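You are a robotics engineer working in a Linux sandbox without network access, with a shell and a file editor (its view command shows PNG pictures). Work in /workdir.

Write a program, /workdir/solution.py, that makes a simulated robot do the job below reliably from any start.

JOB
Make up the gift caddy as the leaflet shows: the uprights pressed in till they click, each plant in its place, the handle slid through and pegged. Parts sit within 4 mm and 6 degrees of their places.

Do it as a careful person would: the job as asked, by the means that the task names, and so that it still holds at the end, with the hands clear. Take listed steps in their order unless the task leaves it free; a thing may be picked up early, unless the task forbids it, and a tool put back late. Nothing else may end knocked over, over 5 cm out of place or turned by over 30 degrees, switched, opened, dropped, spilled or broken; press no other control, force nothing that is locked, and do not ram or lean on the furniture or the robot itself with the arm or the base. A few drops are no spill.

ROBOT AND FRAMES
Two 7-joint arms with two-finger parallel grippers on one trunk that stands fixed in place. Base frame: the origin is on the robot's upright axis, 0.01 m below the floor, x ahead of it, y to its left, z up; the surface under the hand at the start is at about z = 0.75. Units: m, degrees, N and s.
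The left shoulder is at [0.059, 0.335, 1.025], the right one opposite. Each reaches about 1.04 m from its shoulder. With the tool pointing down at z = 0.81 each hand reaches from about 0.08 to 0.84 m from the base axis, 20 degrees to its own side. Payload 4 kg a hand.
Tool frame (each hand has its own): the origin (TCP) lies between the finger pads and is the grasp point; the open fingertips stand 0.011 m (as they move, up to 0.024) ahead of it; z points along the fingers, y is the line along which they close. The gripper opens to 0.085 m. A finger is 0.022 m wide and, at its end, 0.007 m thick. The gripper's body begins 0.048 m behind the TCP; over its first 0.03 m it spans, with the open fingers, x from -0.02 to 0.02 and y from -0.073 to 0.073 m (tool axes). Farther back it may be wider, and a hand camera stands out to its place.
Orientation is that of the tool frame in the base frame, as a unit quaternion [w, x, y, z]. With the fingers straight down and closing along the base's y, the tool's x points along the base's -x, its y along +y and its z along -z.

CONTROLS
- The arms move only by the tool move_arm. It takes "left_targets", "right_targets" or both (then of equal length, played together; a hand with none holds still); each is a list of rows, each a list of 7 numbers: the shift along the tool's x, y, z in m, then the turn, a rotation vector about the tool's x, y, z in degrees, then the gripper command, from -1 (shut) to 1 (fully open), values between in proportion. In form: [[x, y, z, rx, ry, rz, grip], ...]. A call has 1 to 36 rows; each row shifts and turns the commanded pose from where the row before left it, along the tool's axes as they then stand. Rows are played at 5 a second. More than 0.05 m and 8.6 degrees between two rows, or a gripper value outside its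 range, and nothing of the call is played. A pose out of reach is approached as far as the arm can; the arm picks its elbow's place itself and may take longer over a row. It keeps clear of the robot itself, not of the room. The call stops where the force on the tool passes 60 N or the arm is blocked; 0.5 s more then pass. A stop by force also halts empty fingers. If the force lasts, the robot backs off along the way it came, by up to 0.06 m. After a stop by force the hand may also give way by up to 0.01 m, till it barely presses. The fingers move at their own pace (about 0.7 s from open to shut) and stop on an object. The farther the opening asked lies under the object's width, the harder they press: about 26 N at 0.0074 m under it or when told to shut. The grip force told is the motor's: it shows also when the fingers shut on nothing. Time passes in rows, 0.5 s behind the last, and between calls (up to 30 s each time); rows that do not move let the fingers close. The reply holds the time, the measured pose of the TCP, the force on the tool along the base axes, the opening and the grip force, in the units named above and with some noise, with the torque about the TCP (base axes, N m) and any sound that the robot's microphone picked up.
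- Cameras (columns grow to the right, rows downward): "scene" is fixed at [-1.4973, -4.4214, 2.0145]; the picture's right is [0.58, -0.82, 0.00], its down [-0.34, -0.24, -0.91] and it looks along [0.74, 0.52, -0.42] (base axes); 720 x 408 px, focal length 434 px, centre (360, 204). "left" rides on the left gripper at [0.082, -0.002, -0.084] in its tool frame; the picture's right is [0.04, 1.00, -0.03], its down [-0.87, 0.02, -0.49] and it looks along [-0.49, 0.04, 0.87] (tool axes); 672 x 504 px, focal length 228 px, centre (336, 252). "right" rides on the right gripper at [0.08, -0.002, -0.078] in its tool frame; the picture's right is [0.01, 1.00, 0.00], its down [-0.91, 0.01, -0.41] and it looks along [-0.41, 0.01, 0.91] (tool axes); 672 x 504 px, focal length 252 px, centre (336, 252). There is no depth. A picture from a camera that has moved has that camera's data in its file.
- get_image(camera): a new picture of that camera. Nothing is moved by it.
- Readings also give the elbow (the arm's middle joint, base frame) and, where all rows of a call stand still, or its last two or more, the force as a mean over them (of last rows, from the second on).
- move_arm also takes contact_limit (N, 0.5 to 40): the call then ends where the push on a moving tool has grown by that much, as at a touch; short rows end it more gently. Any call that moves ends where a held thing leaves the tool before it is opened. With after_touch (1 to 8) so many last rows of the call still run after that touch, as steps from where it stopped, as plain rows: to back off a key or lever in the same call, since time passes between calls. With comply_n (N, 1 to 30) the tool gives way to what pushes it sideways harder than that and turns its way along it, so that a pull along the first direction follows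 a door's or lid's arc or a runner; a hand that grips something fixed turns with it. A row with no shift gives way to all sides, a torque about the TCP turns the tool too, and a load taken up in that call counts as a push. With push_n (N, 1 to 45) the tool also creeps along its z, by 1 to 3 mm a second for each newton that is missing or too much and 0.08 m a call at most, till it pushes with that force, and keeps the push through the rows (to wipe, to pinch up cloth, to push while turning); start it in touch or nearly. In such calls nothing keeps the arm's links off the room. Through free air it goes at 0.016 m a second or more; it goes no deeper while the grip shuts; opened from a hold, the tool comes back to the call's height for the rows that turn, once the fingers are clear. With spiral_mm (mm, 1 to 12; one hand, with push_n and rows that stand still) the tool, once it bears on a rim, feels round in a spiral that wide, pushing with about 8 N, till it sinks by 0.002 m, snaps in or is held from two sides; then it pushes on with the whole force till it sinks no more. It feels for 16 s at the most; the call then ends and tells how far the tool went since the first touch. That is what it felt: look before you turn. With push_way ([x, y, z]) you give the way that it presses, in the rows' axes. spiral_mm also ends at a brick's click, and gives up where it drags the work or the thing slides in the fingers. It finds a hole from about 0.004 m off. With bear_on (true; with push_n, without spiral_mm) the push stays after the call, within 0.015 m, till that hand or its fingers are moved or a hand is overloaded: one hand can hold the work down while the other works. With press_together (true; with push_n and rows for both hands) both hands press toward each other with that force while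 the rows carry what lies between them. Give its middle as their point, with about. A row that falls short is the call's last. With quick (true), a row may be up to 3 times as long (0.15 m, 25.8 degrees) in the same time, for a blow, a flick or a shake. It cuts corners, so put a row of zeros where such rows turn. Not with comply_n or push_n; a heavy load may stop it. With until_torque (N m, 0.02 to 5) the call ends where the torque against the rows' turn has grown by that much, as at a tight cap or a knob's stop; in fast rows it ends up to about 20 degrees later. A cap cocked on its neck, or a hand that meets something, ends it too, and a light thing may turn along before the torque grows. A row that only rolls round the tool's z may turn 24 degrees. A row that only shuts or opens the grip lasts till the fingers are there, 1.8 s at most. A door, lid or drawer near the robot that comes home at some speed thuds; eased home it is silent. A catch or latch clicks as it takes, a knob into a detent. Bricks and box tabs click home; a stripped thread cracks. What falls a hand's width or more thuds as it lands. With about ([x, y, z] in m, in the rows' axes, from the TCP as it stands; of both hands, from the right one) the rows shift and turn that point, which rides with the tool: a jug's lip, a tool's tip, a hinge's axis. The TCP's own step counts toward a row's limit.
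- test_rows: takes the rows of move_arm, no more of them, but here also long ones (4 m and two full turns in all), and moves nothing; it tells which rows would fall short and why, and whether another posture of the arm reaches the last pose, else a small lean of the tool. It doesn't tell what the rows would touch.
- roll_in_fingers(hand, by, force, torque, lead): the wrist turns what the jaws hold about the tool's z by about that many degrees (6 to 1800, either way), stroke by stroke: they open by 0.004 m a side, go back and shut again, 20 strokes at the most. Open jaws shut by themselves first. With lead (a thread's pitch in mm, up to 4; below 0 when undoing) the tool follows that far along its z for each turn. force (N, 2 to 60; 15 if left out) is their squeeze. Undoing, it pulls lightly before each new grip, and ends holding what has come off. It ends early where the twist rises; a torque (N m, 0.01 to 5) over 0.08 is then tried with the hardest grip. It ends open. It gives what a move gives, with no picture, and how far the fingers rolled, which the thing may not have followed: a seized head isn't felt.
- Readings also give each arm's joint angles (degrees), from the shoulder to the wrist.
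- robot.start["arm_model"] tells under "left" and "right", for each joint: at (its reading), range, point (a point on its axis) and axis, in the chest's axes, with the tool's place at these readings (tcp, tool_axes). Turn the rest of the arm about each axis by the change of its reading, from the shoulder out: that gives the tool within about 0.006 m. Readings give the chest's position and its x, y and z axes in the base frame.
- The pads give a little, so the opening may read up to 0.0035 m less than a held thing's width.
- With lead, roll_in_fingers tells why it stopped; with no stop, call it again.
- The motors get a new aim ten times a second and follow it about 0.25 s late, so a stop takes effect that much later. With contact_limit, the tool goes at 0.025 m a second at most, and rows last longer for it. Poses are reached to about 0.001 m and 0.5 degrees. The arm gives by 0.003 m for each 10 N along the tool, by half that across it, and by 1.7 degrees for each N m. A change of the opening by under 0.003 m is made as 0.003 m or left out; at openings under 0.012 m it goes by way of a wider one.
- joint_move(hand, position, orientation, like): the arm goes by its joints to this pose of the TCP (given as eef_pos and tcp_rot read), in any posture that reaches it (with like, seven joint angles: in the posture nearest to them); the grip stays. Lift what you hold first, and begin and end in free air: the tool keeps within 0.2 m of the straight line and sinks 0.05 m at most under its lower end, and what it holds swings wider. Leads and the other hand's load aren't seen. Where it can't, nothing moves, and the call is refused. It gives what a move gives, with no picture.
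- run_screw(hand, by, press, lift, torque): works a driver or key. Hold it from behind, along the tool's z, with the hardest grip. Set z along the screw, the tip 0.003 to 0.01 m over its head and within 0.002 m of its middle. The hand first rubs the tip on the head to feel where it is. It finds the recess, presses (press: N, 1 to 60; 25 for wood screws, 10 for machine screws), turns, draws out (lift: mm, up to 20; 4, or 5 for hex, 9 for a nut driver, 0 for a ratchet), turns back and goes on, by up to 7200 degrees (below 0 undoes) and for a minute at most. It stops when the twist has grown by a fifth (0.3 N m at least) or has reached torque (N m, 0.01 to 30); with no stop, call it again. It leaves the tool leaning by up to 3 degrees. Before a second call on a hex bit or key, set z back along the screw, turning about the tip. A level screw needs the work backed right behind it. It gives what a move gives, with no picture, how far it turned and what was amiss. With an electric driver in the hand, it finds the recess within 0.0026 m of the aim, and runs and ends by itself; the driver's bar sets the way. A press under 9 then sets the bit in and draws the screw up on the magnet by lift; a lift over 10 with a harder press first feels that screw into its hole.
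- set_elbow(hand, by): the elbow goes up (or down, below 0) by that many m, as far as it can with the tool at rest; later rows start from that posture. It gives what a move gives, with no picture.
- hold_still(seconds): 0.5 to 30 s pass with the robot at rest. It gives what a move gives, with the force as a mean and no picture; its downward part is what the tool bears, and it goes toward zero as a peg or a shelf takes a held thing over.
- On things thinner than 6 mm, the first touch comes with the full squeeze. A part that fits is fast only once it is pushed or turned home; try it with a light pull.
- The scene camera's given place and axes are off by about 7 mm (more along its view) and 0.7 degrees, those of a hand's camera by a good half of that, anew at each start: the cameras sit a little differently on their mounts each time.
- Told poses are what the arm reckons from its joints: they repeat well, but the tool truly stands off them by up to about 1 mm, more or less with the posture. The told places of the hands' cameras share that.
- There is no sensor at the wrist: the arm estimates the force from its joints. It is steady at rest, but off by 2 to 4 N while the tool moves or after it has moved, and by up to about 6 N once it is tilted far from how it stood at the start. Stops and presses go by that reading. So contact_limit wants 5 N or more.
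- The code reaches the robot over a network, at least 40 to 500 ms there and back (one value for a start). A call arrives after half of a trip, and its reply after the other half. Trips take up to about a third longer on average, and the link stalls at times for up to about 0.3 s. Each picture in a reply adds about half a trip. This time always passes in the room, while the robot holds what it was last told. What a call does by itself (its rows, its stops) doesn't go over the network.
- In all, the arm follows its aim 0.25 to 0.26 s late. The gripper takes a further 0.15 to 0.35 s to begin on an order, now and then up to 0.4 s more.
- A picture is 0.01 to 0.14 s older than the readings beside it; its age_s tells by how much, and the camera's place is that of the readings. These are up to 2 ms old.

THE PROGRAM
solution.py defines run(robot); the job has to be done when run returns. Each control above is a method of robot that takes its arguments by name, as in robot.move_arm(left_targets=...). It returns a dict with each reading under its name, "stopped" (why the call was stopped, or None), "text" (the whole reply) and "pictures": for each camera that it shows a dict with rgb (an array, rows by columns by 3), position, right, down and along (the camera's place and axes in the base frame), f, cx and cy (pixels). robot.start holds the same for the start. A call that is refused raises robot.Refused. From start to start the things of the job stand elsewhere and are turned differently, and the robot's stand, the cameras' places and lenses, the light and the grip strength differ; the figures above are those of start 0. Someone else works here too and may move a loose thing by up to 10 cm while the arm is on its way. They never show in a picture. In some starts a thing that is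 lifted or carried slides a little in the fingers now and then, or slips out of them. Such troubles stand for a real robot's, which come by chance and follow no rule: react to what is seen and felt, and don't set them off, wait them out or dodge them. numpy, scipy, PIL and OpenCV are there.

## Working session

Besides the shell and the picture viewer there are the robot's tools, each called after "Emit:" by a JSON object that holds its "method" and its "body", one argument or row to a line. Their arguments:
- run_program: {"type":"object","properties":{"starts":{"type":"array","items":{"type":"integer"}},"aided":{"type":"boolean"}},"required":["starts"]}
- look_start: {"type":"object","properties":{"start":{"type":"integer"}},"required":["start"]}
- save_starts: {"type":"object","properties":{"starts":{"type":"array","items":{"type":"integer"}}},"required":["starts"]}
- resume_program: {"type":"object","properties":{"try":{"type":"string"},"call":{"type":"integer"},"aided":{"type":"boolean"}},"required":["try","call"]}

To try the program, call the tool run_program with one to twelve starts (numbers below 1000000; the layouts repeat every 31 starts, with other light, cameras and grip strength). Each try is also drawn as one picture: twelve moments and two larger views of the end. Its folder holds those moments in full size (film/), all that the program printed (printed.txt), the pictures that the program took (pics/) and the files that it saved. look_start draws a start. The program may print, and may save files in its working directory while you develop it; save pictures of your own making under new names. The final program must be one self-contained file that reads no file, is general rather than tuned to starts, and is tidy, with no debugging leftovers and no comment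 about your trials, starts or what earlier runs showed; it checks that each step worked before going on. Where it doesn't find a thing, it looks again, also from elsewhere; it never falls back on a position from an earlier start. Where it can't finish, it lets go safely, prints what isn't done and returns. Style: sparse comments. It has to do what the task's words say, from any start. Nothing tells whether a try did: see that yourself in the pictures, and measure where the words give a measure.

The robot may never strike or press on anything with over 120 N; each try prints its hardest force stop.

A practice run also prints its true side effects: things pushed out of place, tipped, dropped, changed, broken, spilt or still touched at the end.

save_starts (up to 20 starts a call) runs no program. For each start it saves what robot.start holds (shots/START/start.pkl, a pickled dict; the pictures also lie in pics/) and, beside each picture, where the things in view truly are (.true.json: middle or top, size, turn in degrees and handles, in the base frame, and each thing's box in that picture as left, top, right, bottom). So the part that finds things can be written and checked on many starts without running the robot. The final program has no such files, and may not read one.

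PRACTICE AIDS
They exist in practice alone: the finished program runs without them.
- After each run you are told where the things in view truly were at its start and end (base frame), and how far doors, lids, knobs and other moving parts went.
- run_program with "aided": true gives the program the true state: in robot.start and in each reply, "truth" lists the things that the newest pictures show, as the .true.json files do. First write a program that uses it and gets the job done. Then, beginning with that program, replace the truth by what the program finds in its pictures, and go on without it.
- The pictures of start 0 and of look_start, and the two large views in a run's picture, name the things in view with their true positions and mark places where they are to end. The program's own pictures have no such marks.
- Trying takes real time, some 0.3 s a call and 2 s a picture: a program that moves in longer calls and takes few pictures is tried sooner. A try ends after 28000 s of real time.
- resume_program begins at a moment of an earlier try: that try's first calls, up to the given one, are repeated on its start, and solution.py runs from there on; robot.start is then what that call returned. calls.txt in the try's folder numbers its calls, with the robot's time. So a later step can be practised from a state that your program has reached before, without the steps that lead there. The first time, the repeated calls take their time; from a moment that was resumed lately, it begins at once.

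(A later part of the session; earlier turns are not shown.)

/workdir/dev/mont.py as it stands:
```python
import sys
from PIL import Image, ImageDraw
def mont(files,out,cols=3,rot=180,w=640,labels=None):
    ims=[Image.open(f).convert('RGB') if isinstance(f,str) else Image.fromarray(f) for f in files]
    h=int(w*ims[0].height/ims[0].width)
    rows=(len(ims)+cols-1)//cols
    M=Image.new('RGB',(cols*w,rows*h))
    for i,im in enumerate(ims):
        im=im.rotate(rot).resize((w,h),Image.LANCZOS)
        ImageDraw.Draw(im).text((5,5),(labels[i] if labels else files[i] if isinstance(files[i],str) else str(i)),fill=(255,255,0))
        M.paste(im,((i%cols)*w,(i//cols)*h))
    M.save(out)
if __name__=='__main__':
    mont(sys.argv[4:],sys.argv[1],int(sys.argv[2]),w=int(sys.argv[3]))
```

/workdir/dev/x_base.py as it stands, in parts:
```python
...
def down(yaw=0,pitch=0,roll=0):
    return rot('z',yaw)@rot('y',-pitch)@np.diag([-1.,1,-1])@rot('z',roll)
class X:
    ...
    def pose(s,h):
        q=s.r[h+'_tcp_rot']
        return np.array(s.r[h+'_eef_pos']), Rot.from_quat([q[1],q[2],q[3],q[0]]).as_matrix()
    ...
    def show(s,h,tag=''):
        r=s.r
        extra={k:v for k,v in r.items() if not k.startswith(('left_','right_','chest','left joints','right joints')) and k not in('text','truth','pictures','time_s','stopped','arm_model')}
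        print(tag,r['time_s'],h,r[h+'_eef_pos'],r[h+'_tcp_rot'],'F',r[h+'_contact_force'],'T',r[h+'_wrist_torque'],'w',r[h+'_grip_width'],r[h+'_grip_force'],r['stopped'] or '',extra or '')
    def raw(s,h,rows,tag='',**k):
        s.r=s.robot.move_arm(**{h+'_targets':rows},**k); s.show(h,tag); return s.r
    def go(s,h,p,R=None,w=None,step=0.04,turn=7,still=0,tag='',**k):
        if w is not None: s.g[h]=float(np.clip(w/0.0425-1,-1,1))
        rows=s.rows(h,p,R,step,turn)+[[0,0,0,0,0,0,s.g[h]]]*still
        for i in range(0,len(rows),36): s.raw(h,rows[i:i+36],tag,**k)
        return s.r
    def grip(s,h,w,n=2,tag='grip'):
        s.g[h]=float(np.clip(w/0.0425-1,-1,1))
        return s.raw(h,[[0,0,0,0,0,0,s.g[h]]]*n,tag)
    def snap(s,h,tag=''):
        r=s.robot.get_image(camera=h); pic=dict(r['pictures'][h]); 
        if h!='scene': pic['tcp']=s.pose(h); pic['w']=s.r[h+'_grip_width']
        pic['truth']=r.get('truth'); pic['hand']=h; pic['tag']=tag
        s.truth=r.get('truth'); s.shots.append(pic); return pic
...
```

```bash
cd /workdir; cut -c1-420 runs/006_start0/printed.txt
```

```text
 2.4 left [0.6715, 0.4611, 1.0001] [0.0, -0.001, 1.0, -0.002] F [0.4, -0.7, 0.5] T [0.14, 0.01, -0.07] w 0.0852 0.1  
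 4.1 left [0.6711, 0.4611, 0.9194] [0.001, -0.001, 1.0, -0.001] F [0.9, 0.2, 1.1] T [0.09, 0.03, -0.11] w 0.0852 0.1  
DOWN 8.5 left [0.6709, 0.4617, 0.8389] [0.0, -0.001, 1.0, 0.0] F [0.8, 0.2, 1.2] T [-0.15, 0.04, -0.04] w 0.0852 0.1 stopped in row 18 (left hand): the force on the tool changed by as much as was asked; the commanded pose now lies on the row's line, as far along as the tool got {'stopped in row 18 (left hand)': "the force on the tool changed by as much as was asked; the commanded pose now lies on the row's line, as f
 10.6 left [0.6703, 0.4602, 1.0] [0.0, 0.003, 1.0, 0.003] F [0.7, 0.1, -0.5] T [-0.14, -0.07, -0.03] w 0.0852 0.0  
 13.6 left [0.4243, 0.185, 1.0006] [0.0, -0.002, 1.0, 0.0] F [1.2, 0.1, 2.2] T [-0.08, 0.07, 0.04] w 0.0852 0.1  
 15.3 left [0.4246, 0.1853, 0.9198] [-0.001, 0.003, 1.0, -0.001] F [0.8, -0.3, -0.4] T [0.03, 0.06, -0.02] w 0.0852 0.0  
DOWN 20.3 left [0.425, 0.1846, 0.8234] [-0.002, -0.001, 1.0, 0.0] F [1.2, -1.4, 0.6] T [0.17, 0.02, 0.15] w 0.0852 0.1 stopped in row 21 (left hand): the force on the tool changed by as much as was asked; the commanded pose now lies on the row's line, as far along as the tool got {'stopped in row 21 (left hand)': "the force on the tool changed by as much as was asked; the commanded pose now lies on the row's line, as
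 22.4 left [0.4229, 0.185, 0.9995] [0.002, 0.0, 1.0, -0.001] F [1.2, 0.1, 1.4] T [0.06, -0.04, -0.03] w 0.0852 0.0  
 26.2 left [0.7368, 0.3087, 1.0001] [0.001, 0.003, 1.0, -0.001] F [-0.6, -0.9, 0.4] T [0.09, -0.23, -0.11] w 0.0852 0.1  {'left hand out of reach, approached as far as the arm can': 'row 9 (row 9: joint 7 at its end (1 is at the shoulder); short by 0.006 m and 0.0 degrees)'}
 28.0 left [0.7414, 0.311, 0.9199] [-0.001, -0.002, 1.0, 0.001] F [0.7, -0.4, 1.2] T [0.01, -0.09, 0.05] w 0.0852 0.0  
DOWN 32.7 left [0.7421, 0.3112, 0.8337] [0.0, -0.002, 1.0, 0.001] F [0.5, -0.5, 1.7] T [0.12, 0.0, 0.05] w 0.0852 0.0 stopped in row 20 (left hand): the force on the tool changed by as much as was asked; the commanded pose now lies on the row's line, as far along as the tool got {'stopped in row 20 (left hand)': "the force on the tool changed by as much as was asked; the commanded pose now lies on the row's line, as 
 34.9 left [0.7415, 0.3114, 0.9874] [0.001, 0.003, 1.0, -0.001] F [0.2, -1.6, 0.6] T [0.23, -0.11, 0.06] w 0.0852 0.1  {'left hand out of reach, approached as far as the arm can': 'row 5 (row 5: joint 7 at its end (1 is at the shoulder); short by 0.013 m and 0.0 degrees)'}
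[('mini heather', [0.74, 0.312, 0.822], 0), ('mini cyclamen', [0.424, 0.185, 0.811], 0), ('mini heather', [0.659, 0.146, 0.819], 0), ('mini heather', [0.671, 0.461, 0.819], 0), ('mini cyclamen', [0.532, 0.06, 0.811], 0), ('mini heather', [0.499, 0.13, 0.822], 0)]
 38.4 left [0.5509, 0.3288, 0.9998] [-0.003, -0.002, 1.0, 0.001] F [0.4, -0.8, 0.2] T [0.07, -0.07, 0.05] w 0.0 14.8  
 40.6 left [0.5506, 0.3306, 0.8003] [0.002, 0.002, 1.0, 0.001] F [1.0, -0.2, 1.0] T [-0.06, 0.07, 0.01] w 0.0 14.9  
table 43.7 left [0.551, 0.3301, 0.7742] [0.001, 0.002, 1.0, 0.001] F [0.1, -0.3, 1.0] T [-0.01, 0.04, 0.01] w 0.0 15.1 stopped in row 12 (left hand): the force on the tool changed by as much as was asked; the commanded pose now lies on the row's line, as far along as the tool got {'stopped in row 12 (left hand)': "the force on the tool changed by as much as was asked; the commanded pose now lies on the row's line, as
zero 45.8 left [0.5501, 0.3295, 0.7742] [0.001, 0.002, 1.0, 0.001] F [0.5, -0.2, -0.3] T [-0.02, 0.01, -0.01] w 0.0 14.9  
2mm 47.4 left [0.5499, 0.3306, 0.774] [0.001, 0.002, 1.0, 0.001] F [-0.2, 0.1, 3.7] T [0.0, -0.02, -0.07] w 0.0 15.2  
zero 48.7 left [0.5499, 0.3306, 0.774] [0.001, 0.002, 1.0, 0.001] F [-0.1, 0.0, 3.7] T [0.02, 0.0, -0.09] w 0.0 15.4  
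2mm 50.3 left [0.5499, 0.3305, 0.774] [0.001, 0.002, 1.0, 0.001] F [-1.4, 0.1, 7.7] T [0.04, 0.05, -0.06] w 0.0 14.9  
zero 51.7 left [0.5499, 0.3305, 0.774] [0.001, 0.002, 1.0, 0.001] F [-1.5, 0.4, 7.8] T [0.0, 0.03, -0.06] w 0.0 15.4  
zero 53.0 left [0.5499, 0.3305, 0.774] [0.001, 0.002, 1.0, 0.001] F [-1.3, 0.2, 7.8] T [0.03, 0.07, -0.07] w 0.0 15.4  
-20mm 54.6 left [0.5503, 0.3303, 0.7895] [0.001, 0.002, 1.0, 0.001] F [1.1, 0.0, 1.1] T [0.01, 0.03, 0.09] w 0.0 14.9  
zero 55.9 left [0.5503, 0.3303, 0.7895] [0.001, 0.002, 1.0, 0.001] F [1.0, -0.1, 1.0] T [0.01, 0.0, 0.1] w 0.0 14.9  
tiny 56.9 left [0.5503, 0.3303, 0.7895] [0.001, 0.002, 1.0, 0.001] F [1.0, -0.1, 1.2] T [0.01, 0.0, 0.11] w 0.0 15.5  
tiny 57.8 left [0.5489, 0.3306, 0.7896] [0.002, 0.002, 1.0, 0.001] F [1.4, -0.1, 1.1] T [-0.02, 0.1, -0.1] w 0.0 14.8  
tiny 58.8 left [0.5489, 0.3304, 0.7896] [0.001, 0.002, 1.0, 0.001] F [1.3, -0.3, 1.0] T [0.01, 0.08, -0.11] w 0.0 14.9  
tiny 59.8 left [0.5489, 0.3304, 0.7896] [0.001, 0.002, 1.0, 0.001] F [1.4, -0.3, 1.0] T [0.03, 0.07, -0.1] w 0.0 14.7  
zero 61.1 left [0.5489, 0.3304, 0.7896] [0.001, 0.002, 1.0, 0.001] F [1.4, -0.3, 1.1] T [0.02, 0.08, -0.09] w 0.0 15.1  
```

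```bash
cd /workdir; cat > dev/ba.py <<'E'
import pickle,sys,cv2,numpy as np,itertools
from scipy.optimize import least_squares
from scipy.spatial.transform import Rotation as Rot
np.set_printoptions(precision=4,suppress=True,linewidth=200)
def camRC(p,c):
    R=np.c_[p['right'],p['down'],p['along']]; U,_,V=np.linalg.svd(R); R=U@V
    return R@Rot.from_rotvec(c[3:6]).as_matrix(), p['position']+R@c[:3]
def rays(p,c,uv):
    R,C=camRC(p,c); f=p['f']*(1+c[6])
    n=(uv-[p['cx']+c[8],p['cy']+c[9]])/f
    n=n*(1+c[7]*(n**2).sum(1,keepdims=True))
    d=np.c_[n,np.ones(len(n))]@R.T
    return C,d/np.linalg.norm(d,axis=1,keepdims=True)
def calib(S,free=(0,1,2,3,4,5),verbose=True):
    sift=cv2.SIFT_create(3000,contrastThreshold=0.015); K=[]
    for p in S:
        g=cv2.cvtColor(p['rgb'],cv2.COLOR_RGB2GRAY)
        k,d=sift.detectAndCompute(g,None); K.append((np.array([q.pt for q in k])+0.5-0.25,d))
    M=[]
    def res1(c,i,j,a,b):
        C1,d1=rays(S[i],c,a);C2,d2=rays(S[j],c,b); B=C2-C1;B/=np.linalg.norm(B)
        n=np.cross(B,d1); n2=np.cross(B,d2)
        return (n*d2).sum(1)/np.sqrt((n**2).sum(1)+(n2**2).sum(1))*250
    for i,j in itertools.combinations(range(len(S)),2):
        if np.linalg.norm(S[i]['position']-S[j]['position'])<0.03: continue
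        m=[a for a,b in cv2.BFMatcher().knnMatch(K[i][1],K[j][1],2) if a.distance<0.7*b.distance]
        if len(m)<10: continue
        a=K[i][0][[q.queryIdx for q in m]];b=K[j][0][[q.trainIdx for q in m]]
        ok=(np.abs(res1(np.zeros(10),i,j,a,b))<6)&(np.linalg.norm(a-b,axis=1)>3)
        if ok.sum()>10: M.append((i,j,a[ok],b[ok]))
    free=list(free)
    def full(x): c=np.zeros(10);c[free]=x;return c
    f=lambda x:np.concatenate([res1(full(x),*m) for m in M])
    r=least_squares(f,np.zeros(len(free)),loss='cauchy',f_scale=0.4,x_scale=0.001)
    if verbose: print(len(r.fun),len(M),'med',np.median(np.abs(f(0*r.x))),np.median(np.abs(r.fun)),full(r.x))
    return full(r.x)
if __name__=='__main__':
    S=[p for p in pickle.load(open(sys.argv[1],'rb')) if p['hand']==sys.argv[2]]
    calib(S); calib(S,range(7)); calib(S,range(8)); calib(S,range(10))
E
python3 dev/ba.py runs/005_start0/shots.pkl right;python3 dev/ba.py runs/005_start0/shots.pkl left
```

```text
4683 35 med 0.6447263126122948 0.08743299948654139 [ 0.0011 -0.0062  0.0014 -0.      0.0039  0.0042  0.      0.      0.      0.    ]
4683 35 med 0.6447263126122948 0.0865582889026432 [ 0.0011 -0.0062  0.0012  0.      0.0039  0.0042  0.0007  0.      0.      0.    ]
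4683 35 med 0.6447263126122948 0.08565017270454225 [ 0.0012 -0.0062  0.0012  0.0001  0.0037  0.0042  0.0006 -0.0005  0.      0.    ]
4683 35 med 0.6447263126122948 0.08209477611450129 [ 0.0013 -0.006   0.001  -0.0003  0.0038  0.0042  0.0011 -0.0003  0.1144  0.2978]
962 9 med 0.36529892636379235 0.13942198709960268 [-0.0029  0.0012 -0.0006  0.0097  0.0033 -0.0074  0.      0.      0.      0.    ]
962 9 med 0.36529892636379235 0.14554315261388853 [-0.0027  0.002  -0.      0.0101  0.0035 -0.0075 -0.0016  0.      0.      0.    ]
962 9 med 0.36529892636379235 0.1438137353391803 [-0.0028  0.0028  0.      0.0104  0.0036 -0.0075 -0.003  -0.0012  0.      0.    ]
962 9 med 0.36529892636379235 0.144897093949982 [-0.0026  0.0027  0.0002  0.0112  0.0051 -0.0075 -0.0032 -0.0013  0.338  -0.3358]
```

```bash
cd /workdir; cat > dev/meas.py <<'E'
import sys; sys.path.insert(0,'dev')
from ba import *
def proj(p,c,X):
    R,C=camRC(p,c); q=(X-C)@R
    return q[...,:2]/q[...,2:]*p['f']+[p['cx'],p['cy']]
def plane(p,c,o,a,b,ar,br,res=0.0002,grid=0.01):
    A=np.arange(ar[0],ar[1],res)+res/2;B=np.arange(br[1],br[0],-res)-res/2
    X=np.array(o)+A[None,:,None]*np.array(a)+B[:,None,None]*np.array(b)
    uv=(proj(p,c,X)-0.5).astype(np.float32)
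    im=cv2.remap(p['rgb'],uv[...,0],uv[...,1],cv2.INTER_CUBIC)
    im=(255*(im/255.)**0.7).astype(np.uint8)
    if grid:
        ov=im.copy()
        for k in range(int(np.ceil(ar[0]/grid)),int(ar[1]/grid)+1):
            x=int(round((k*grid-ar[0])/res)); cv2.line(ov,(x,0),(x,len(B)),(255,255,0),1); cv2.putText(im,str(int(round(k*grid*1000))),(x+1,10),0,0.33,(255,0,0)); cv2.putText(ov,str(int(round(k*grid*1000))),(x+1,10),0,0.33,(255,0,0))
        for k in range(int(np.ceil(br[0]/grid)),int(br[1]/grid)+1):
            y=int(round((br[1]-k*grid)/res)); cv2.line(ov,(0,y),(len(A),y),(255,255,0),1); cv2.putText(im,str(int(round(k*grid*1000))),(1,y-1),0,0.33,(255,0,0)); cv2.putText(ov,str(int(round(k*grid*1000))),(1,y-1),0,0.33,(255,0,0))
        im=cv2.addWeighted(im,0.7,ov,0.3,0)
    return im
def save(fn,ims,ax=1):
    n=max(i.shape[1-ax] for i in ims)
    ims=[np.pad(i,((0,n-i.shape[0]),(0,4),(0,0)) if ax==1 else ((0,4),(0,n-i.shape[1]),(0,0))) for i in ims]
    cv2.imwrite(fn,np.concatenate(ims,ax)[...,::-1])
def ax(d): return np.array([np.cos(np.radians(d)),np.sin(np.radians(d)),0])
Z=np.array([0,0,1.])
if __name__=='__main__':
    S=pickle.load(open('runs/005_start0/shots.pkl','rb'))
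    cr=np.r_[0.0011,-0.0062,0.0014,0,0.0039,0.0042]; cl=np.r_[-0.0029,0.0012,-0.0006,0.0097,0.0033,-0.0074]
    save('pics/a.png',[plane(S[3],cr,[0.673,-0.03,0.7915],ax(96),ax(186),(-.145,.145),(-.095,.095))])
    save('pics/b.png',[plane(S[4],cr,np.array([0.621,-0.217,0.754])+0.0062*ax(102),ax(12),Z,(-.04,.04),(0,.21),0.00025),
        plane(S[9],cr,np.array([0.445,-0.108,0.771]),ax(7),ax(-83),(-.02,.02),(.11,.17),0.0001,0.005),
        plane(S[10],cr,np.array([0.45,-0.329,0.75]),ax(0),Z,(-.02,.02),(-.005,.055),0.0001,0.005),
        plane(S[12],cl,np.array([0.742,0.311,0.75]),ax(90),Z,(-.04,.04),(-.01,.155),0.0002),
        plane(S[15],cl,np.array([0.424,0.185,0.75]),ax(0),Z,(-.04,.04),(-.01,.155),0.0002)])
E
python3 dev/meas.py
```

```text
(no output)
```

View /workdir/pics/a.png

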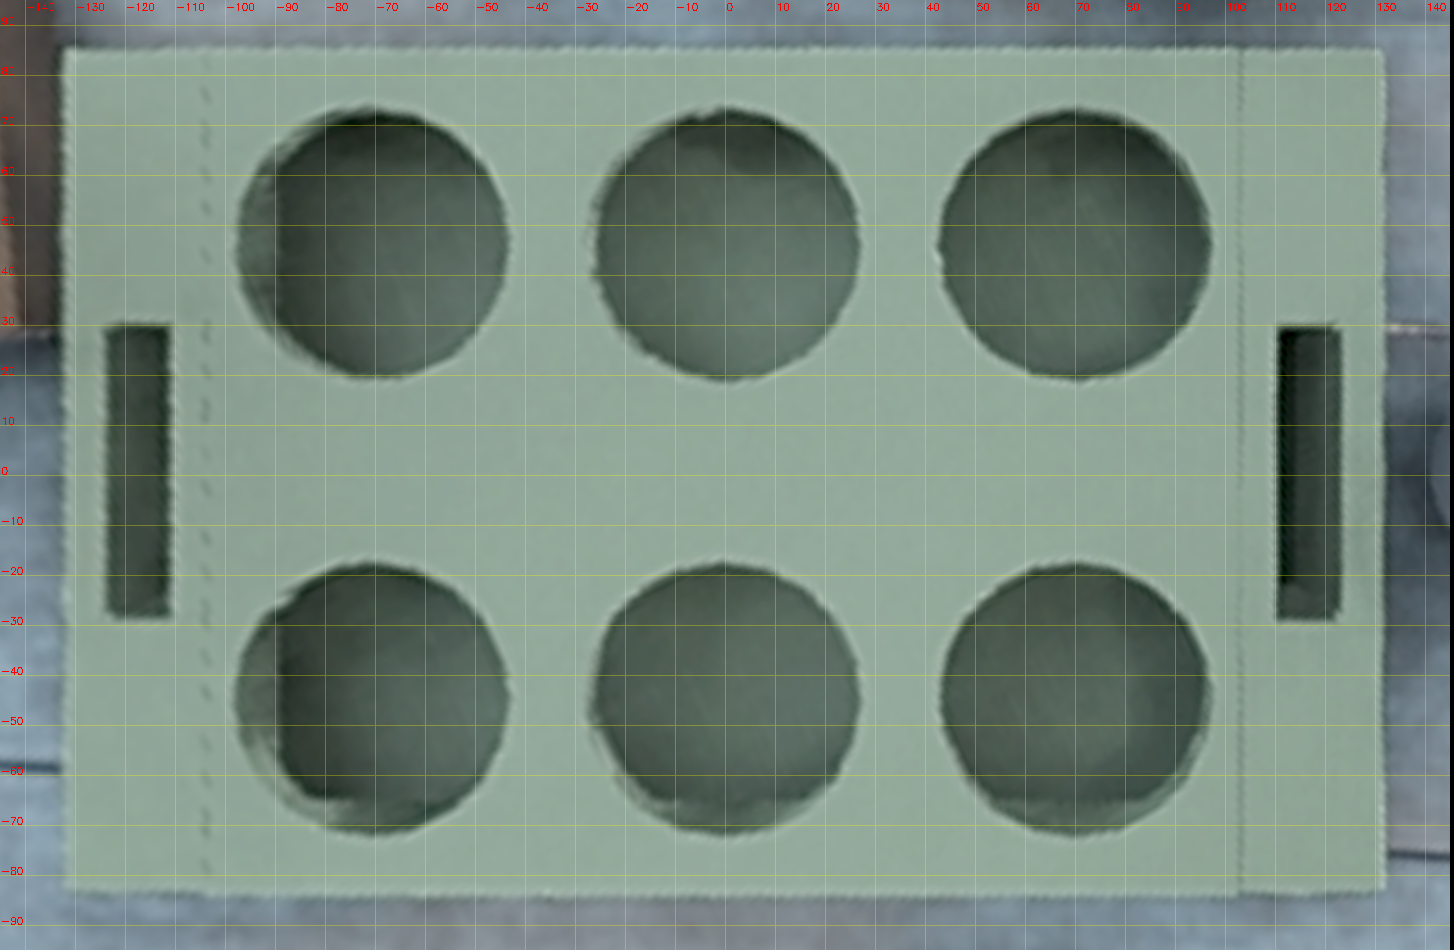

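View /workdir/pics/b.png

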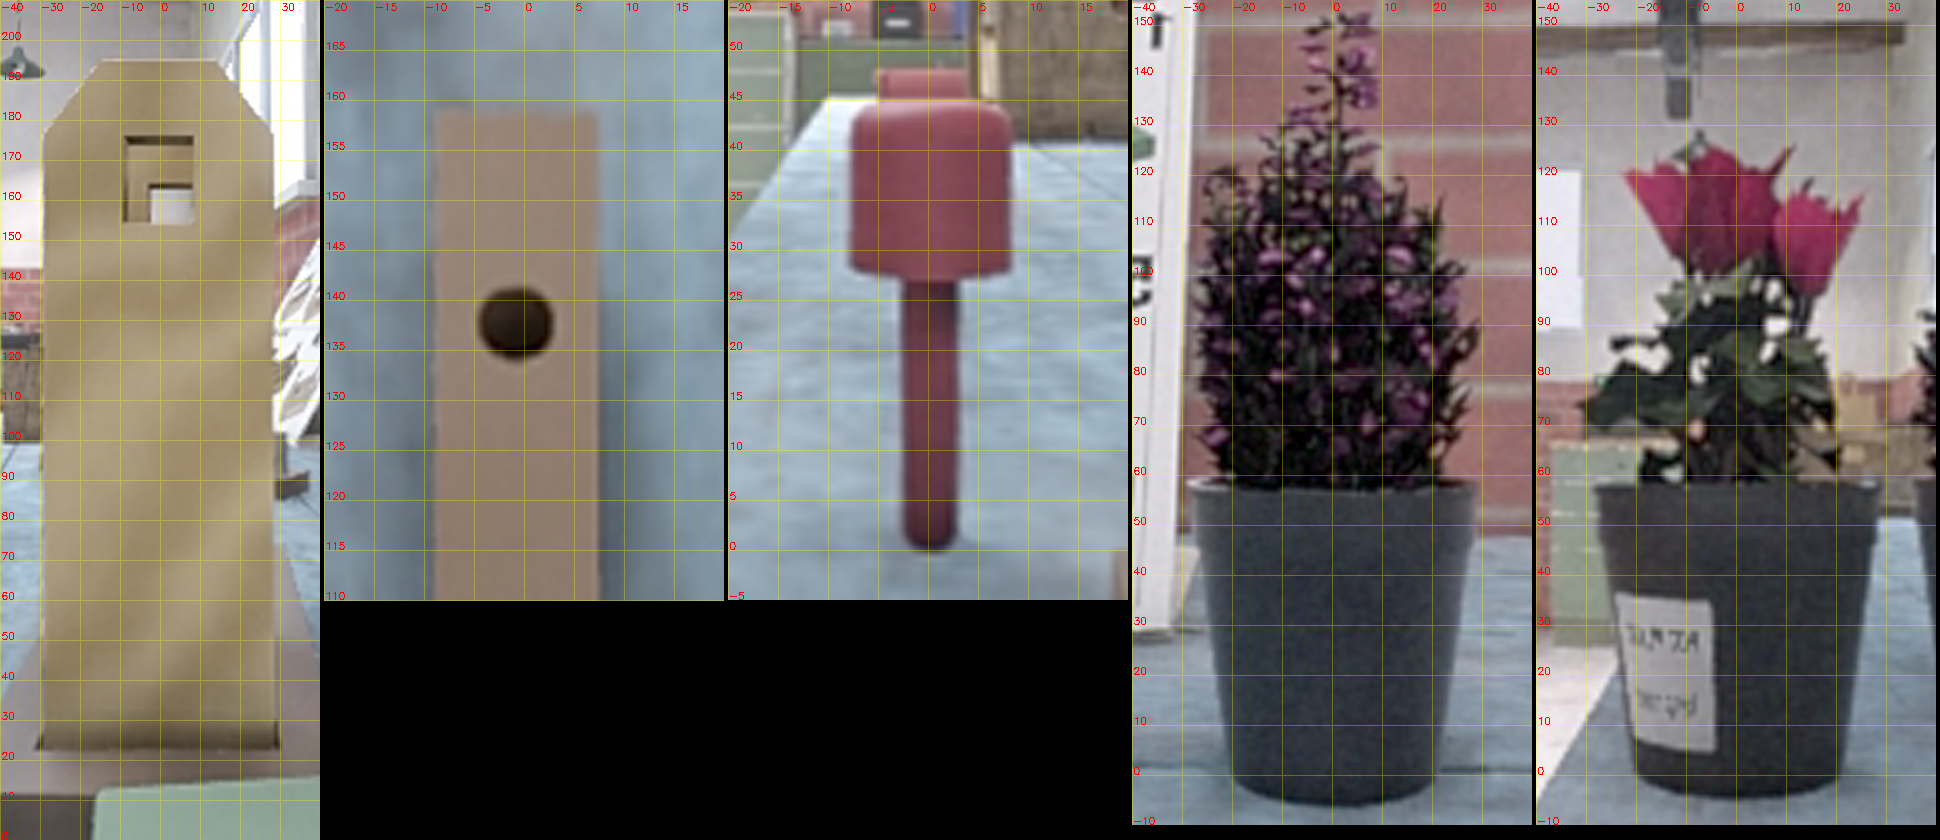

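```bash
cd /workdir; sed -i "s/and k not in('text'/and not k.startswith('stopped') and k not in('text'/; s/r\['stopped'\] or ''/(r['stopped'] or '')[:90]/" dev/x_base.py; cat > dev/e3.py <<'E'
def run(robot):
    x=X(robot); h='left'
    x.go('right',[0.4,-0.4,1.1],down())
    for c,top,yaw in (([0.671,0.461],0.888,60),([0.424,0.185],0.871,60),([0.742,0.311],0.894,60)):
        x.go(h,c+[1.0],down(yaw),0.085)
        x.go(h,c+[top-0.042],down(yaw),0.085,still=2)
        for w in np.arange(0.060,0.020,-0.003):
            x.grip(h,w,1,tag='w%.3f'%w)
            if x.r[h+'_grip_force']>12: break
        x.snap(h)
        x.go(h,c+[top+0.02],down(yaw),still=4)
        x.snap(h);print([(t['name'],t['centre'],t['tilt']) for t in x.truth if 'mini' in t['name'] and abs(t['centre'][1]-c[1])<0.03])
        if c[0]>0.5:
            x.grip(h,0.0,4); x.snap(h)
        x.go(h,c+[top-0.042],down(yaw),step=0.01,still=2)
        x.grip(h,0.085)
        x.go(h,c+[1.0],down(yaw),0.085)
    x.save()
E
cat dev/x_base.py dev/e3.py > solution.py
```

```text
(no output)
```

Emit:
{"method": "run_program", "body": {
  "starts": [0],
  "aided": true
}}

```text
start 0: the program ran to its end; ended at 65 s after 41 calls; force stops 0; side effects: none; picture: runs/007_start0/film.png
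truly, at the start (base frame, m): plant caddy middle [0.673, -0.03, 0.771], turned 96.0 degrees; mini heather middle [0.742, 0.311, 0.822], turned 46.0 degrees; mini cyclamen middle [0.424, 0.185, 0.811], turned -143.0 degrees; mini heather middle [0.659, 0.146, 0.819], turned 153.0 degrees; mini heather middle [0.671, 0.461, 0.819], turned -86.0 degrees; mini cyclamen middle [0.532, 0.06, 0.811], turned 18.0 degrees; mini heather middle [0.499, 0.13, 0.822], turned 113.0 degrees; handle peg middle [0.45, -0.329, 0.772], turned -77.0 degrees; handle peg middle [0.806, -0.195, 0.772], turned 1.0 degrees; handle bar middle [0.445, -0.108, 0.76], turned -83.0 degrees; handle upright middle [0.621, -0.217, 0.851], turned 102.0 degrees; handle upright middle [0.635, -0.283, 0.851], turned 102.0 degrees; parts holder middle [0.637, -0.293, 0.763], turned -78.0 degrees
truly, at the end (base frame, m): plant caddy middle [0.673, -0.03, 0.771], turned 96.0 degrees; mini heather middle [0.743, 0.31, 0.822], turned 46.0 degrees; mini cyclamen middle [0.424, 0.185, 0.811], turned -143.0 degrees; mini heather middle [0.659, 0.146, 0.819], turned 153.0 degrees; mini heather middle [0.672, 0.461, 0.819], turned -86.0 degrees; mini cyclamen middle [0.532, 0.06, 0.811], turned 18.0 degrees; mini heather middle [0.501, 0.129, 0.822], turned 112.0 degrees; handle peg middle [0.45, -0.329, 0.772], turned -77.0 degrees; handle peg middle [0.806, -0.195, 0.772], turned 1.0 degrees; handle bar middle [0.445, -0.108, 0.76], turned -83.0 degrees; handle upright middle [0.621, -0.217, 0.851], turned 102.0 degrees; handle upright middle [0.635, -0.283, 0.851], turned 102.0 degrees; leaflet middle [0.928, 0.04, 0.889], turned -93.0 degrees; parts holder middle [0.637, -0.293, 0.763], turned -78.0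 degrees
truly, parts that move: card punnet right inner wall turns from 90 (shut) to 0 (open) degrees: -0 at the start, -0 to -0 on the way, -0 at the end
-0.1, 2.4] T [0.1, 0.16, 0.07] w 0.0852 0.1  
w0.060 28.8 left [0.4239, 0.1851, 0.8295] [-0.002, -0.498, 0.867, -0.001] F [1.2, -0.2, 1.2] T [0.02, 0.09, 0.0] w 0.0604 0.0  
w0.057 30.3 left [0.4239, 0.1852, 0.8295] [-0.001, -0.498, 0.867, -0.001] F [1.4, -0.1, 1.2] T [0.02, 0.12, 0.01] w 0.0572 0.2  
w0.054 31.8 left [0.4239, 0.1852, 0.8296] [-0.002, -0.498, 0.867, -0.001] F [1.2, -0.1, 1.4] T [0.02, 0.09, 0.01] w 0.0552 1.7  
w0.051 33.1 left [0.424, 0.1852, 0.8298] [-0.002, -0.498, 0.867, -0.001] F [1.3, -0.1, 1.5] T [-0.02, 0.09, 0.01] w 0.0552 15.8  
 35.5 left [0.4237, 0.1849, 0.8902] [0.0, -0.501, 0.866, 0.002] F [1.0, -0.8, 0.7] T [0.01, -0.09, -0.02] w 0.054 19.4  
[('mini cyclamen', [0.424, 0.184, 0.87], 2)]
 38.4 left [0.4251, 0.1846, 0.8312] [0.002, -0.498, 0.867, -0.003] F [0.6, -0.1, 3.0] T [0.05, -0.01, -0.04] w 0.054 19.1  
grip 40.0 left [0.4239, 0.1848, 0.8292] [0.001, -0.498, 0.867, 0.002] F [1.3, -0.4, -0.1] T [0.05, 0.06, -0.01] w 0.0852 0.0  
 41.8 left [0.4243, 0.1862, 1.0007] [0.001, -0.501, 0.865, -0.003] F [0.8, -0.3, 1.4] T [-0.03, 0.0, 0.0] w 0.0852 0.1  
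 46.4 left [0.7397, 0.31, 0.9978] [0.002, -0.501, 0.866, -0.001] F [0.8, -0.8, 1.7] T [0.04, -0.1, -0.01] w 0.0852 0.1  
 48.6 left [0.7429, 0.3111, 0.8528] [-0.003, -0.497, 0.868, 0.002] F [0.2, 0.6, 1.5] T [-0.06, 0.03, 0.09] w 0.0852 0.0  
w0.060 50.1 left [0.7429, 0.3111, 0.8529] [-0.003, -0.497, 0.868, 0.002] F [0.3, 0.6, 1.4] T [-0.05, 0.06, 0.1] w 0.06 0.0  
w0.057 51.6 left [0.7429, 0.311, 0.8528] [-0.003, -0.497, 0.868, 0.002] F [0.3, 0.7, 1.5] T [-0.07, 0.03, 0.11] w 0.0572 0.1  
w0.054 53.1 left [0.7429, 0.3111, 0.8529] [-0.003, -0.497, 0.868, 0.002] F [0.3, 0.8, 1.6] T [-0.08, 0.07, 0.08] w 0.0548 1.4  
w0.051 54.4 left [0.7429, 0.3111, 0.853] [-0.003, -0.497, 0.868, 0.002] F [0.4, 1.0, 1.7] T [-0.11, 0.06, 0.1] w 0.0548 15.9  
 56.8 left [0.7417, 0.3113, 0.914] [0.0, -0.501, 0.866, -0.001] F [0.8, -1.4, 0.9] T [0.18, -0.02, 0.04] w 0.0548 15.9  
[('mini heather', [0.742, 0.311, 0.883], 0)]
grip 58.7 left [0.7417, 0.3113, 0.9135] [0.0, -0.501, 0.866, -0.001] F [0.7, -1.3, 0.8] T [0.17, -0.04, 0.02] w 0.0548 25.4  
 61.6 left [0.7425, 0.3109, 0.8532] [0.0, -0.501, 0.866, 0.0] F [0.6, 1.0, 1.1] T [-0.02, 0.11, 0.01] w 0.0548 25.6  
grip 63.2 left [0.7425, 0.311, 0.852] [0.0, -0.501, 0.866, 0.0] F [0.8, -0.3, 0.3] T [0.06, 0.14, -0.06] w 0.0852 0.2  
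 65.2 left [0.7393, 0.3108, 0.9997] [0.005, -0.5, 0.866, -0.003] F [1.5, 0.0, 1.6] T [-0.08, 0.02, 0.01] w 0.0852 0.0
```

```bash
cd /workdir; sed -E 's/\[[-0-9., ]*\] F/F/; s/T \[[^]]*\]//' runs/007_start0/printed.txt | cut -c1-200; python3 dev/mont.py pics/m1.png 4 480 $(ls runs/007_start0/pics/*.png | grep -v 000_)
```

```text
 1.7 right [0.3997, -0.3999, 1.0997] F [0.6, 1.9, 1.1]  w 0.0852 0.1  
 4.2 left [0.6716, 0.461, 1.0001] F [-0.3, 0.0, 0.7]  w 0.0852 0.1  
 6.2 left [0.6709, 0.4605, 0.8455] F [0.4, 0.2, 0.1]  w 0.0852 0.1  
w0.060 7.5 left [0.671, 0.4605, 0.8458] F [0.4, 0.1, 0.2]  w 0.0604 0.1  
w0.057 9.0 left [0.671, 0.4605, 0.8458] F [0.5, 0.1, 0.2]  w 0.0572 0.1  
w0.054 10.5 left [0.671, 0.4605, 0.8458] F [0.4, 0.3, 0.4]  w 0.0548 1.1  
w0.051 11.8 left [0.671, 0.4605, 0.846] F [0.4, 0.2, 0.7]  w 0.0548 15.9  
 14.2 left [0.6708, 0.4616, 0.9082] F [1.2, -0.1, 1.2]  w 0.0548 15.6  
[('mini heather', [0.671, 0.461, 0.881], 0)]
grip 16.1 left [0.6708, 0.4616, 0.9078] F [1.2, -0.2, 1.2]  w 0.0548 25.5  
 19.1 left [0.6712, 0.4604, 0.8459] F [1.6, 0.2, -0.7]  w 0.0548 25.1  
grip 20.8 left [0.6713, 0.4603, 0.8461] F [1.5, 0.2, 0.2]  w 0.0852 0.0  
 22.4 left [0.6713, 0.4607, 1.0007] F [1.5, 0.1, 1.1]  w 0.0852 0.1  
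 25.3 left [0.4247, 0.1837, 1.0] F [1.3, -0.7, 0.9]  w 0.0852 0.0  
 27.5 left [0.424, 0.1852, 0.8295] F [1.8, -0.1, 2.4]  w 0.0852 0.1  
w0.060 28.8 left [0.4239, 0.1851, 0.8295] F [1.2, -0.2, 1.2]  w 0.0604 0.0  
w0.057 30.3 left [0.4239, 0.1852, 0.8295] F [1.4, -0.1, 1.2]  w 0.0572 0.2  
w0.054 31.8 left [0.4239, 0.1852, 0.8296] F [1.2, -0.1, 1.4]  w 0.0552 1.7  
w0.051 33.1 left [0.424, 0.1852, 0.8298] F [1.3, -0.1, 1.5]  w 0.0552 15.8  
 35.5 left [0.4237, 0.1849, 0.8902] F [1.0, -0.8, 0.7]  w 0.054 19.4  
[('mini cyclamen', [0.424, 0.184, 0.87], 2)]
 38.4 left [0.4251, 0.1846, 0.8312] F [0.6, -0.1, 3.0]  w 0.054 19.1  
grip 40.0 left [0.4239, 0.1848, 0.8292] F [1.3, -0.4, -0.1]  w 0.0852 0.0  
 41.8 left [0.4243, 0.1862, 1.0007] F [0.8, -0.3, 1.4]  w 0.0852 0.1  
 46.4 left [0.7397, 0.31, 0.9978] F [0.8, -0.8, 1.7]  w 0.0852 0.1  
 48.6 left [0.7429, 0.3111, 0.8528] F [0.2, 0.6, 1.5]  w 0.0852 0.0  
w0.060 50.1 left [0.7429, 0.3111, 0.8529] F [0.3, 0.6, 1.4]  w 0.06 0.0  
w0.057 51.6 left [0.7429, 0.311, 0.8528] F [0.3, 0.7, 1.5]  w 0.0572 0.1  
w0.054 53.1 left [0.7429, 0.3111, 0.8529] F [0.3, 0.8, 1.6]  w 0.0548 1.4  
w0.051 54.4 left [0.7429, 0.3111, 0.853] F [0.4, 1.0, 1.7]  w 0.0548 15.9  
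 56.8 left [0.7417, 0.3113, 0.914] F [0.8, -1.4, 0.9]  w 0.0548 15.9  
[('mini heather', [0.742, 0.311, 0.883], 0)]
grip 58.7 left [0.7417, 0.3113, 0.9135] F [0.7, -1.3, 0.8]  w 0.0548 25.4  
 61.6 left [0.7425, 0.3109, 0.8532] F [0.6, 1.0, 1.1]  w 0.0548 25.6  
grip 63.2 left [0.7425, 0.311, 0.852] F [0.8, -0.3, 0.3]  w 0.0852 0.2  
 65.2 left [0.7393, 0.3108, 0.9997] F [1.5, 0.0, 1.6]  w 0.0852 0.0  
```

View /workdir/pics/m1.png

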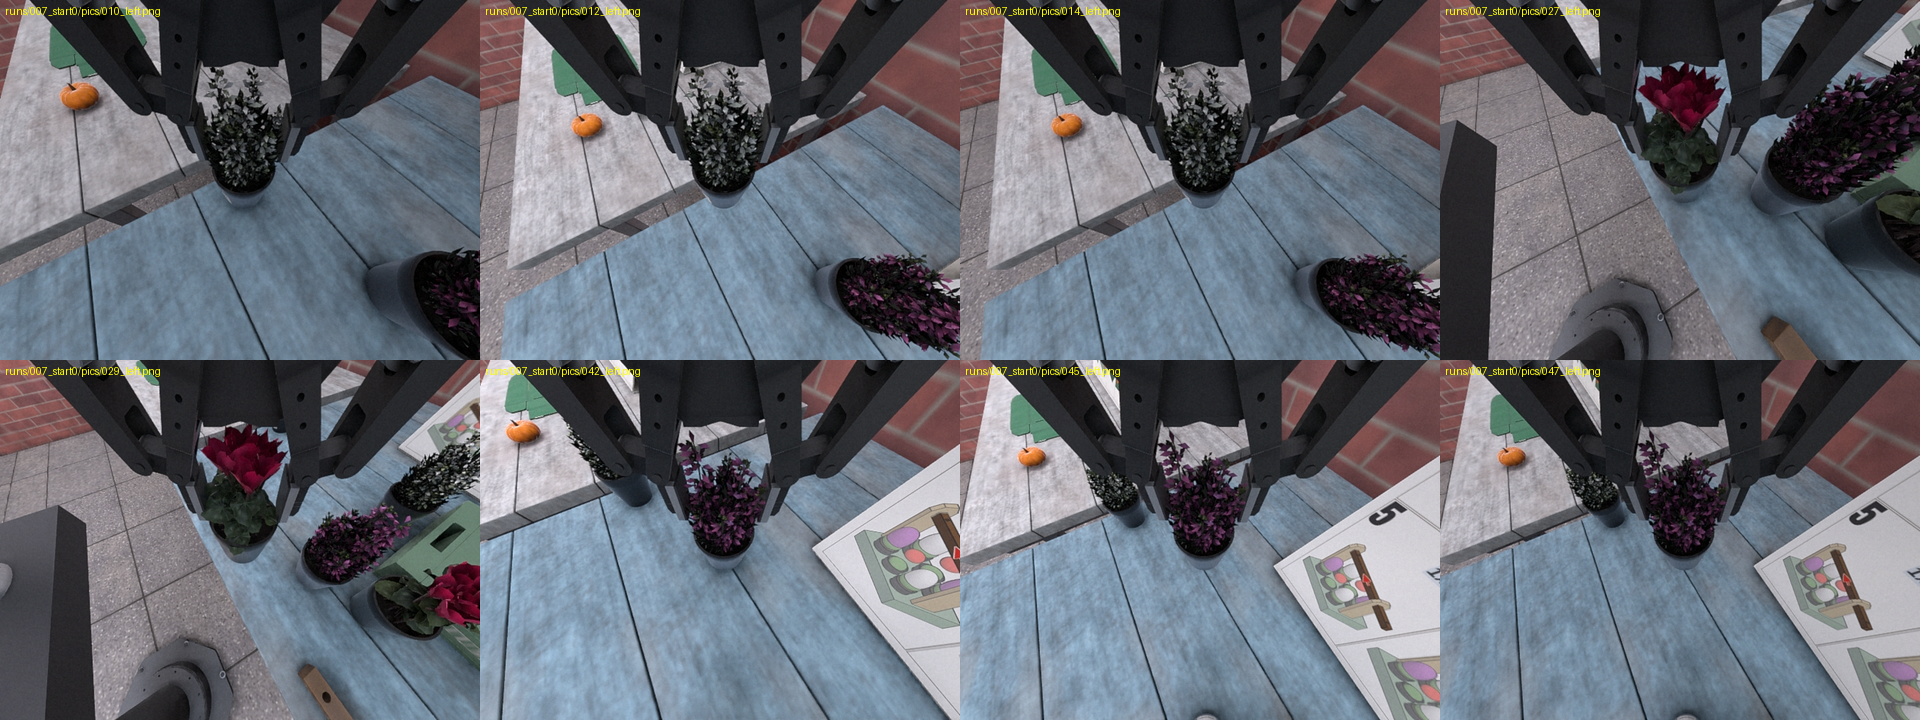

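```bash
cd /workdir; cat > dev/e4.py <<'E'
def ax(d): return np.array([np.cos(np.radians(d)),np.sin(np.radians(d)),0])
def run(robot):
    x=X(robot); h='right'
    x.go('left',[0.5,0.25,1.15],down(40,30)); 
    x.go('left',[0.5,0.25,1.15],down(90,0)); 
    x.go('left',[0.5,0.12,1.12],down(90,-65),0.085)
    for yaw in (90,0):
        x.go(h,[0.5,-0.15,1.1],down(yaw),0.085,still=1)
        for w in ((0.085,0.064,0.03,0.0) if yaw==90 else (0.03,)):
            x.grip(h,w); x.snap('left')['other']=x.pose(h)
    x.go('left',[0.45,0.35,1.15],down(90,0)); 
    U=np.array([0.621,-0.217,0])-0.0007*ax(12)
    x.go(h,U+[0,0,1.03],down(12),0.03)
    x.go(h,U+[0,0,0.93],down(12),0.03,step=0.02,still=1); x.snap(h)
    x.grip(h,0.0); x.snap(h)
    x.go(h,U+[0,0,0.99],down(12),step=0.01,still=1); x.snap(h)
    S=np.array([0.673,-0.03,0])-0.1175*ax(96)+0.0005*ax(186)
    x.go(h,S+[0,0,0.99],down(6),still=1); x.snap(h)
    x.go(h,S+[0,0,0.972],down(6),step=0.005,still=1); x.snap(h)
    x.go(h,S+[0,0,0.93],down(6),step=0.003,contact_limit=6,tag='DOWN'); x.snap(h)
    x.raw(h,[[0,0,0,0,0,0,-1]]*5,'SPIRAL',push_n=30,spiral_mm=3); print(x.r['text'][-600:]); x.snap(h)
    print([(t['name'],t['centre'],t['yaw'],t['tilt']) for t in x.truth if 'upright' in t['name'] or 'caddy' in t['name']])
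    x.save()
E
cat dev/x_base.py dev/e4.py > solution.py
```

```text
(no output)
```

Emit:
{"method": "run_program", "body": {
  "starts": [0],
  "aided": true
}}

```text
start 0: the program ran to its end; ended at 61 s after 31 calls; force stops 0; side effects: caddy end0 is still touched; picture: runs/008_start0/film.png
truly, at the start (base frame, m): plant caddy middle [0.673, -0.03, 0.771], turned 96.0 degrees; mini heather middle [0.742, 0.311, 0.822], turned 46.0 degrees; mini cyclamen middle [0.424, 0.185, 0.811], turned -143.0 degrees; mini heather middle [0.659, 0.146, 0.819], turned 153.0 degrees; mini heather middle [0.671, 0.461, 0.819], turned -86.0 degrees; mini cyclamen middle [0.532, 0.06, 0.811], turned 18.0 degrees; mini heather middle [0.499, 0.13, 0.822], turned 113.0 degrees; handle peg middle [0.45, -0.329, 0.772], turned -77.0 degrees; handle peg middle [0.806, -0.195, 0.772], turned 1.0 degrees; handle bar middle [0.445, -0.108, 0.76], turned -83.0 degrees; handle upright middle [0.621, -0.217, 0.851], turned 102.0 degrees; handle upright middle [0.635, -0.283, 0.851], turned 102.0 degrees; parts holder middle [0.637, -0.293, 0.763], turned -78.0 degrees
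truly, at the end (base frame, m): plant caddy middle [0.673, -0.03, 0.771], turned 96.0 degrees; mini cyclamen middle [0.424, 0.185, 0.811], turned -143.0 degrees; mini heather middle [0.659, 0.146, 0.819], turned 153.0 degrees; mini heather middle [0.671, 0.461, 0.819], turned -86.0 degrees; mini cyclamen middle [0.532, 0.06, 0.811], turned 18.0 degrees; mini heather middle [0.499, 0.13, 0.822], turned 113.0 degrees; handle peg middle [0.45, -0.329, 0.772], turned -77.0 degrees; handle peg middle [0.806, -0.195, 0.772], turned 1.0 degrees; handle bar middle [0.445, -0.108, 0.76], turned -83.0 degrees; handle upright middle [0.686, -0.146, 0.854], turned 95.0 degrees; handle upright middle [0.635, -0.283, 0.851], turned 102.0 degrees; parts holder middle [0.637, -0.293, 0.763], turned -78.0 degrees; leaflet middle [0.928, 0.04, 0.889], turned -93.0 degrees
3, -0.535, 0.845, -0.001] F [0.6, -0.1, -0.7] T [0.04, 0.01, 0.01] w 0.03 0.0  
grip 17.7 right [0.4956, -0.175, 1.09] [0.003, -0.535, 0.845, -0.001] F [0.9, -0.3, -0.6] T [0.08, 0.06, 0.01] w 0.0 19.8  
 21.1 right [0.4998, -0.1503, 1.101] [-0.004, 0.0, 1.0, -0.001] F [-0.2, -1.1, -0.1] T [0.2, -0.09, -0.05] w 0.0848 0.0  
grip 22.9 right [0.4998, -0.1504, 1.1008] [-0.004, 0.0, 1.0, -0.001] F [-0.1, -0.9, -0.2] T [0.17, -0.08, -0.06] w 0.0296 0.2  
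 26.0 left [0.4493, 0.3501, 1.1496] [0.003, 0.708, -0.706, 0.003] F [-1.1, -0.5, 0.8] T [0.06, -0.32, -0.1] w 0.0852 0.1  
 27.5 right [0.6212, -0.2172, 1.0296] [0.0, -0.107, 0.994, 0.003] F [1.3, 1.9, 1.5] T [-0.27, 0.18, -0.02] w 0.0296 0.0  
 29.5 right [0.6203, -0.217, 0.9306] [0.003, -0.102, 0.995, -0.004] F [0.4, -0.1, 1.5] T [0.1, -0.01, 0.07] w 0.0296 0.1  
grip 31.6 right [0.6203, -0.217, 0.9305] [0.003, -0.103, 0.995, -0.003] F [0.4, 0.4, 1.5] T [0.12, 0.0, 0.06] w 0.0124 25.7  
 34.2 right [0.6199, -0.2171, 0.99] [0.001, -0.102, 0.995, 0.0] F [1.7, -1.7, -0.4] T [0.32, 0.16, -0.09] w 0.0124 26.0  
 36.1 right [0.6851, -0.1468, 0.9894] [-0.002, -0.055, 0.998, 0.002] F [0.8, -2.1, -0.5] T [0.3, 0.12, 0.02] w 0.0124 25.3  
 38.3 right [0.6847, -0.1476, 0.9717] [0.0, -0.051, 0.999, -0.002] F [2.5, -0.8, -0.2] T [0.09, 0.32, 0.06] w 0.0124 25.9  
DOWN 42.4 right [0.6845, -0.1463, 0.9339] [0.0, -0.051, 0.999, -0.002] F [1.1, 0.7, 0.7] T [-0.06, 0.07, -0.05] w 0.0124 25.8 stopped in row 14 (right hand): the force on the tool changed by as much as was asked; the 
SPIRAL 60.1 right [0.6864, -0.1445, 0.9323] [-0.002, -0.045, 0.999, -0.003] F [-1.7, 0.2, 7.9] T [-0.39, 0.32, 0.12] w 0.0124 25.3  {'the right tool went since the first touch': [0.0021, 0.0013, -0.0014]}
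6]
right_eef_pos: [0.6864, -0.1445, 0.9323]
right_tcp_rot: [-0.002, -0.045, 0.999, -0.003]
right_contact_force: [-1.7, 0.2, 7.9]
right_mean force: [0.53, -0.3, 7.24]
right_wrist_torque: [-0.39, 0.32, 0.12]
right_grip_width: 0.0124
right_grip_force: 25.3
right_joint angles: [0.5, 66.4, -70.8, 39.4, 60.8, 97.1, 147.5]
right_elbow: [0.443, -0.3361, 1.199]
right joints allow a turn about the tool's z of: [340.0, -30.0]
the right tool went since the first touch: [0.0021, 0.0013, -0.0014]
chest position: [-0.0002, 0.0001, 1.0249]
chest axes: [[1.0, 0.0, 0.0002], [0.0, 1.0, 0.0], [-0.0002, 0.0, 1.0]]
[('plant caddy', [0.673, -0.03, 0.771], 96.0, 0), ('handle upright', [0.686, -0.146, 0.854], 95.0, 1), ('handle upright', [0.635, -0.283, 0.851], 102.0, 0)]
```

```bash
cd /workdir; tail -8 runs/008_start0/calls.txt; python3 dev/mont.py pics/m1.png 4 480 $(ls runs/008_start0/pics/*.png | grep -v 000_)
```

```text
24 36.1 s move_arm
25 36.4 s get_image
26 38.3 s move_arm
27 38.5 s get_image
28 42.4 s move_arm
29 42.7 s get_image
30 60.1 s move_arm
31 60.4 s get_image
```

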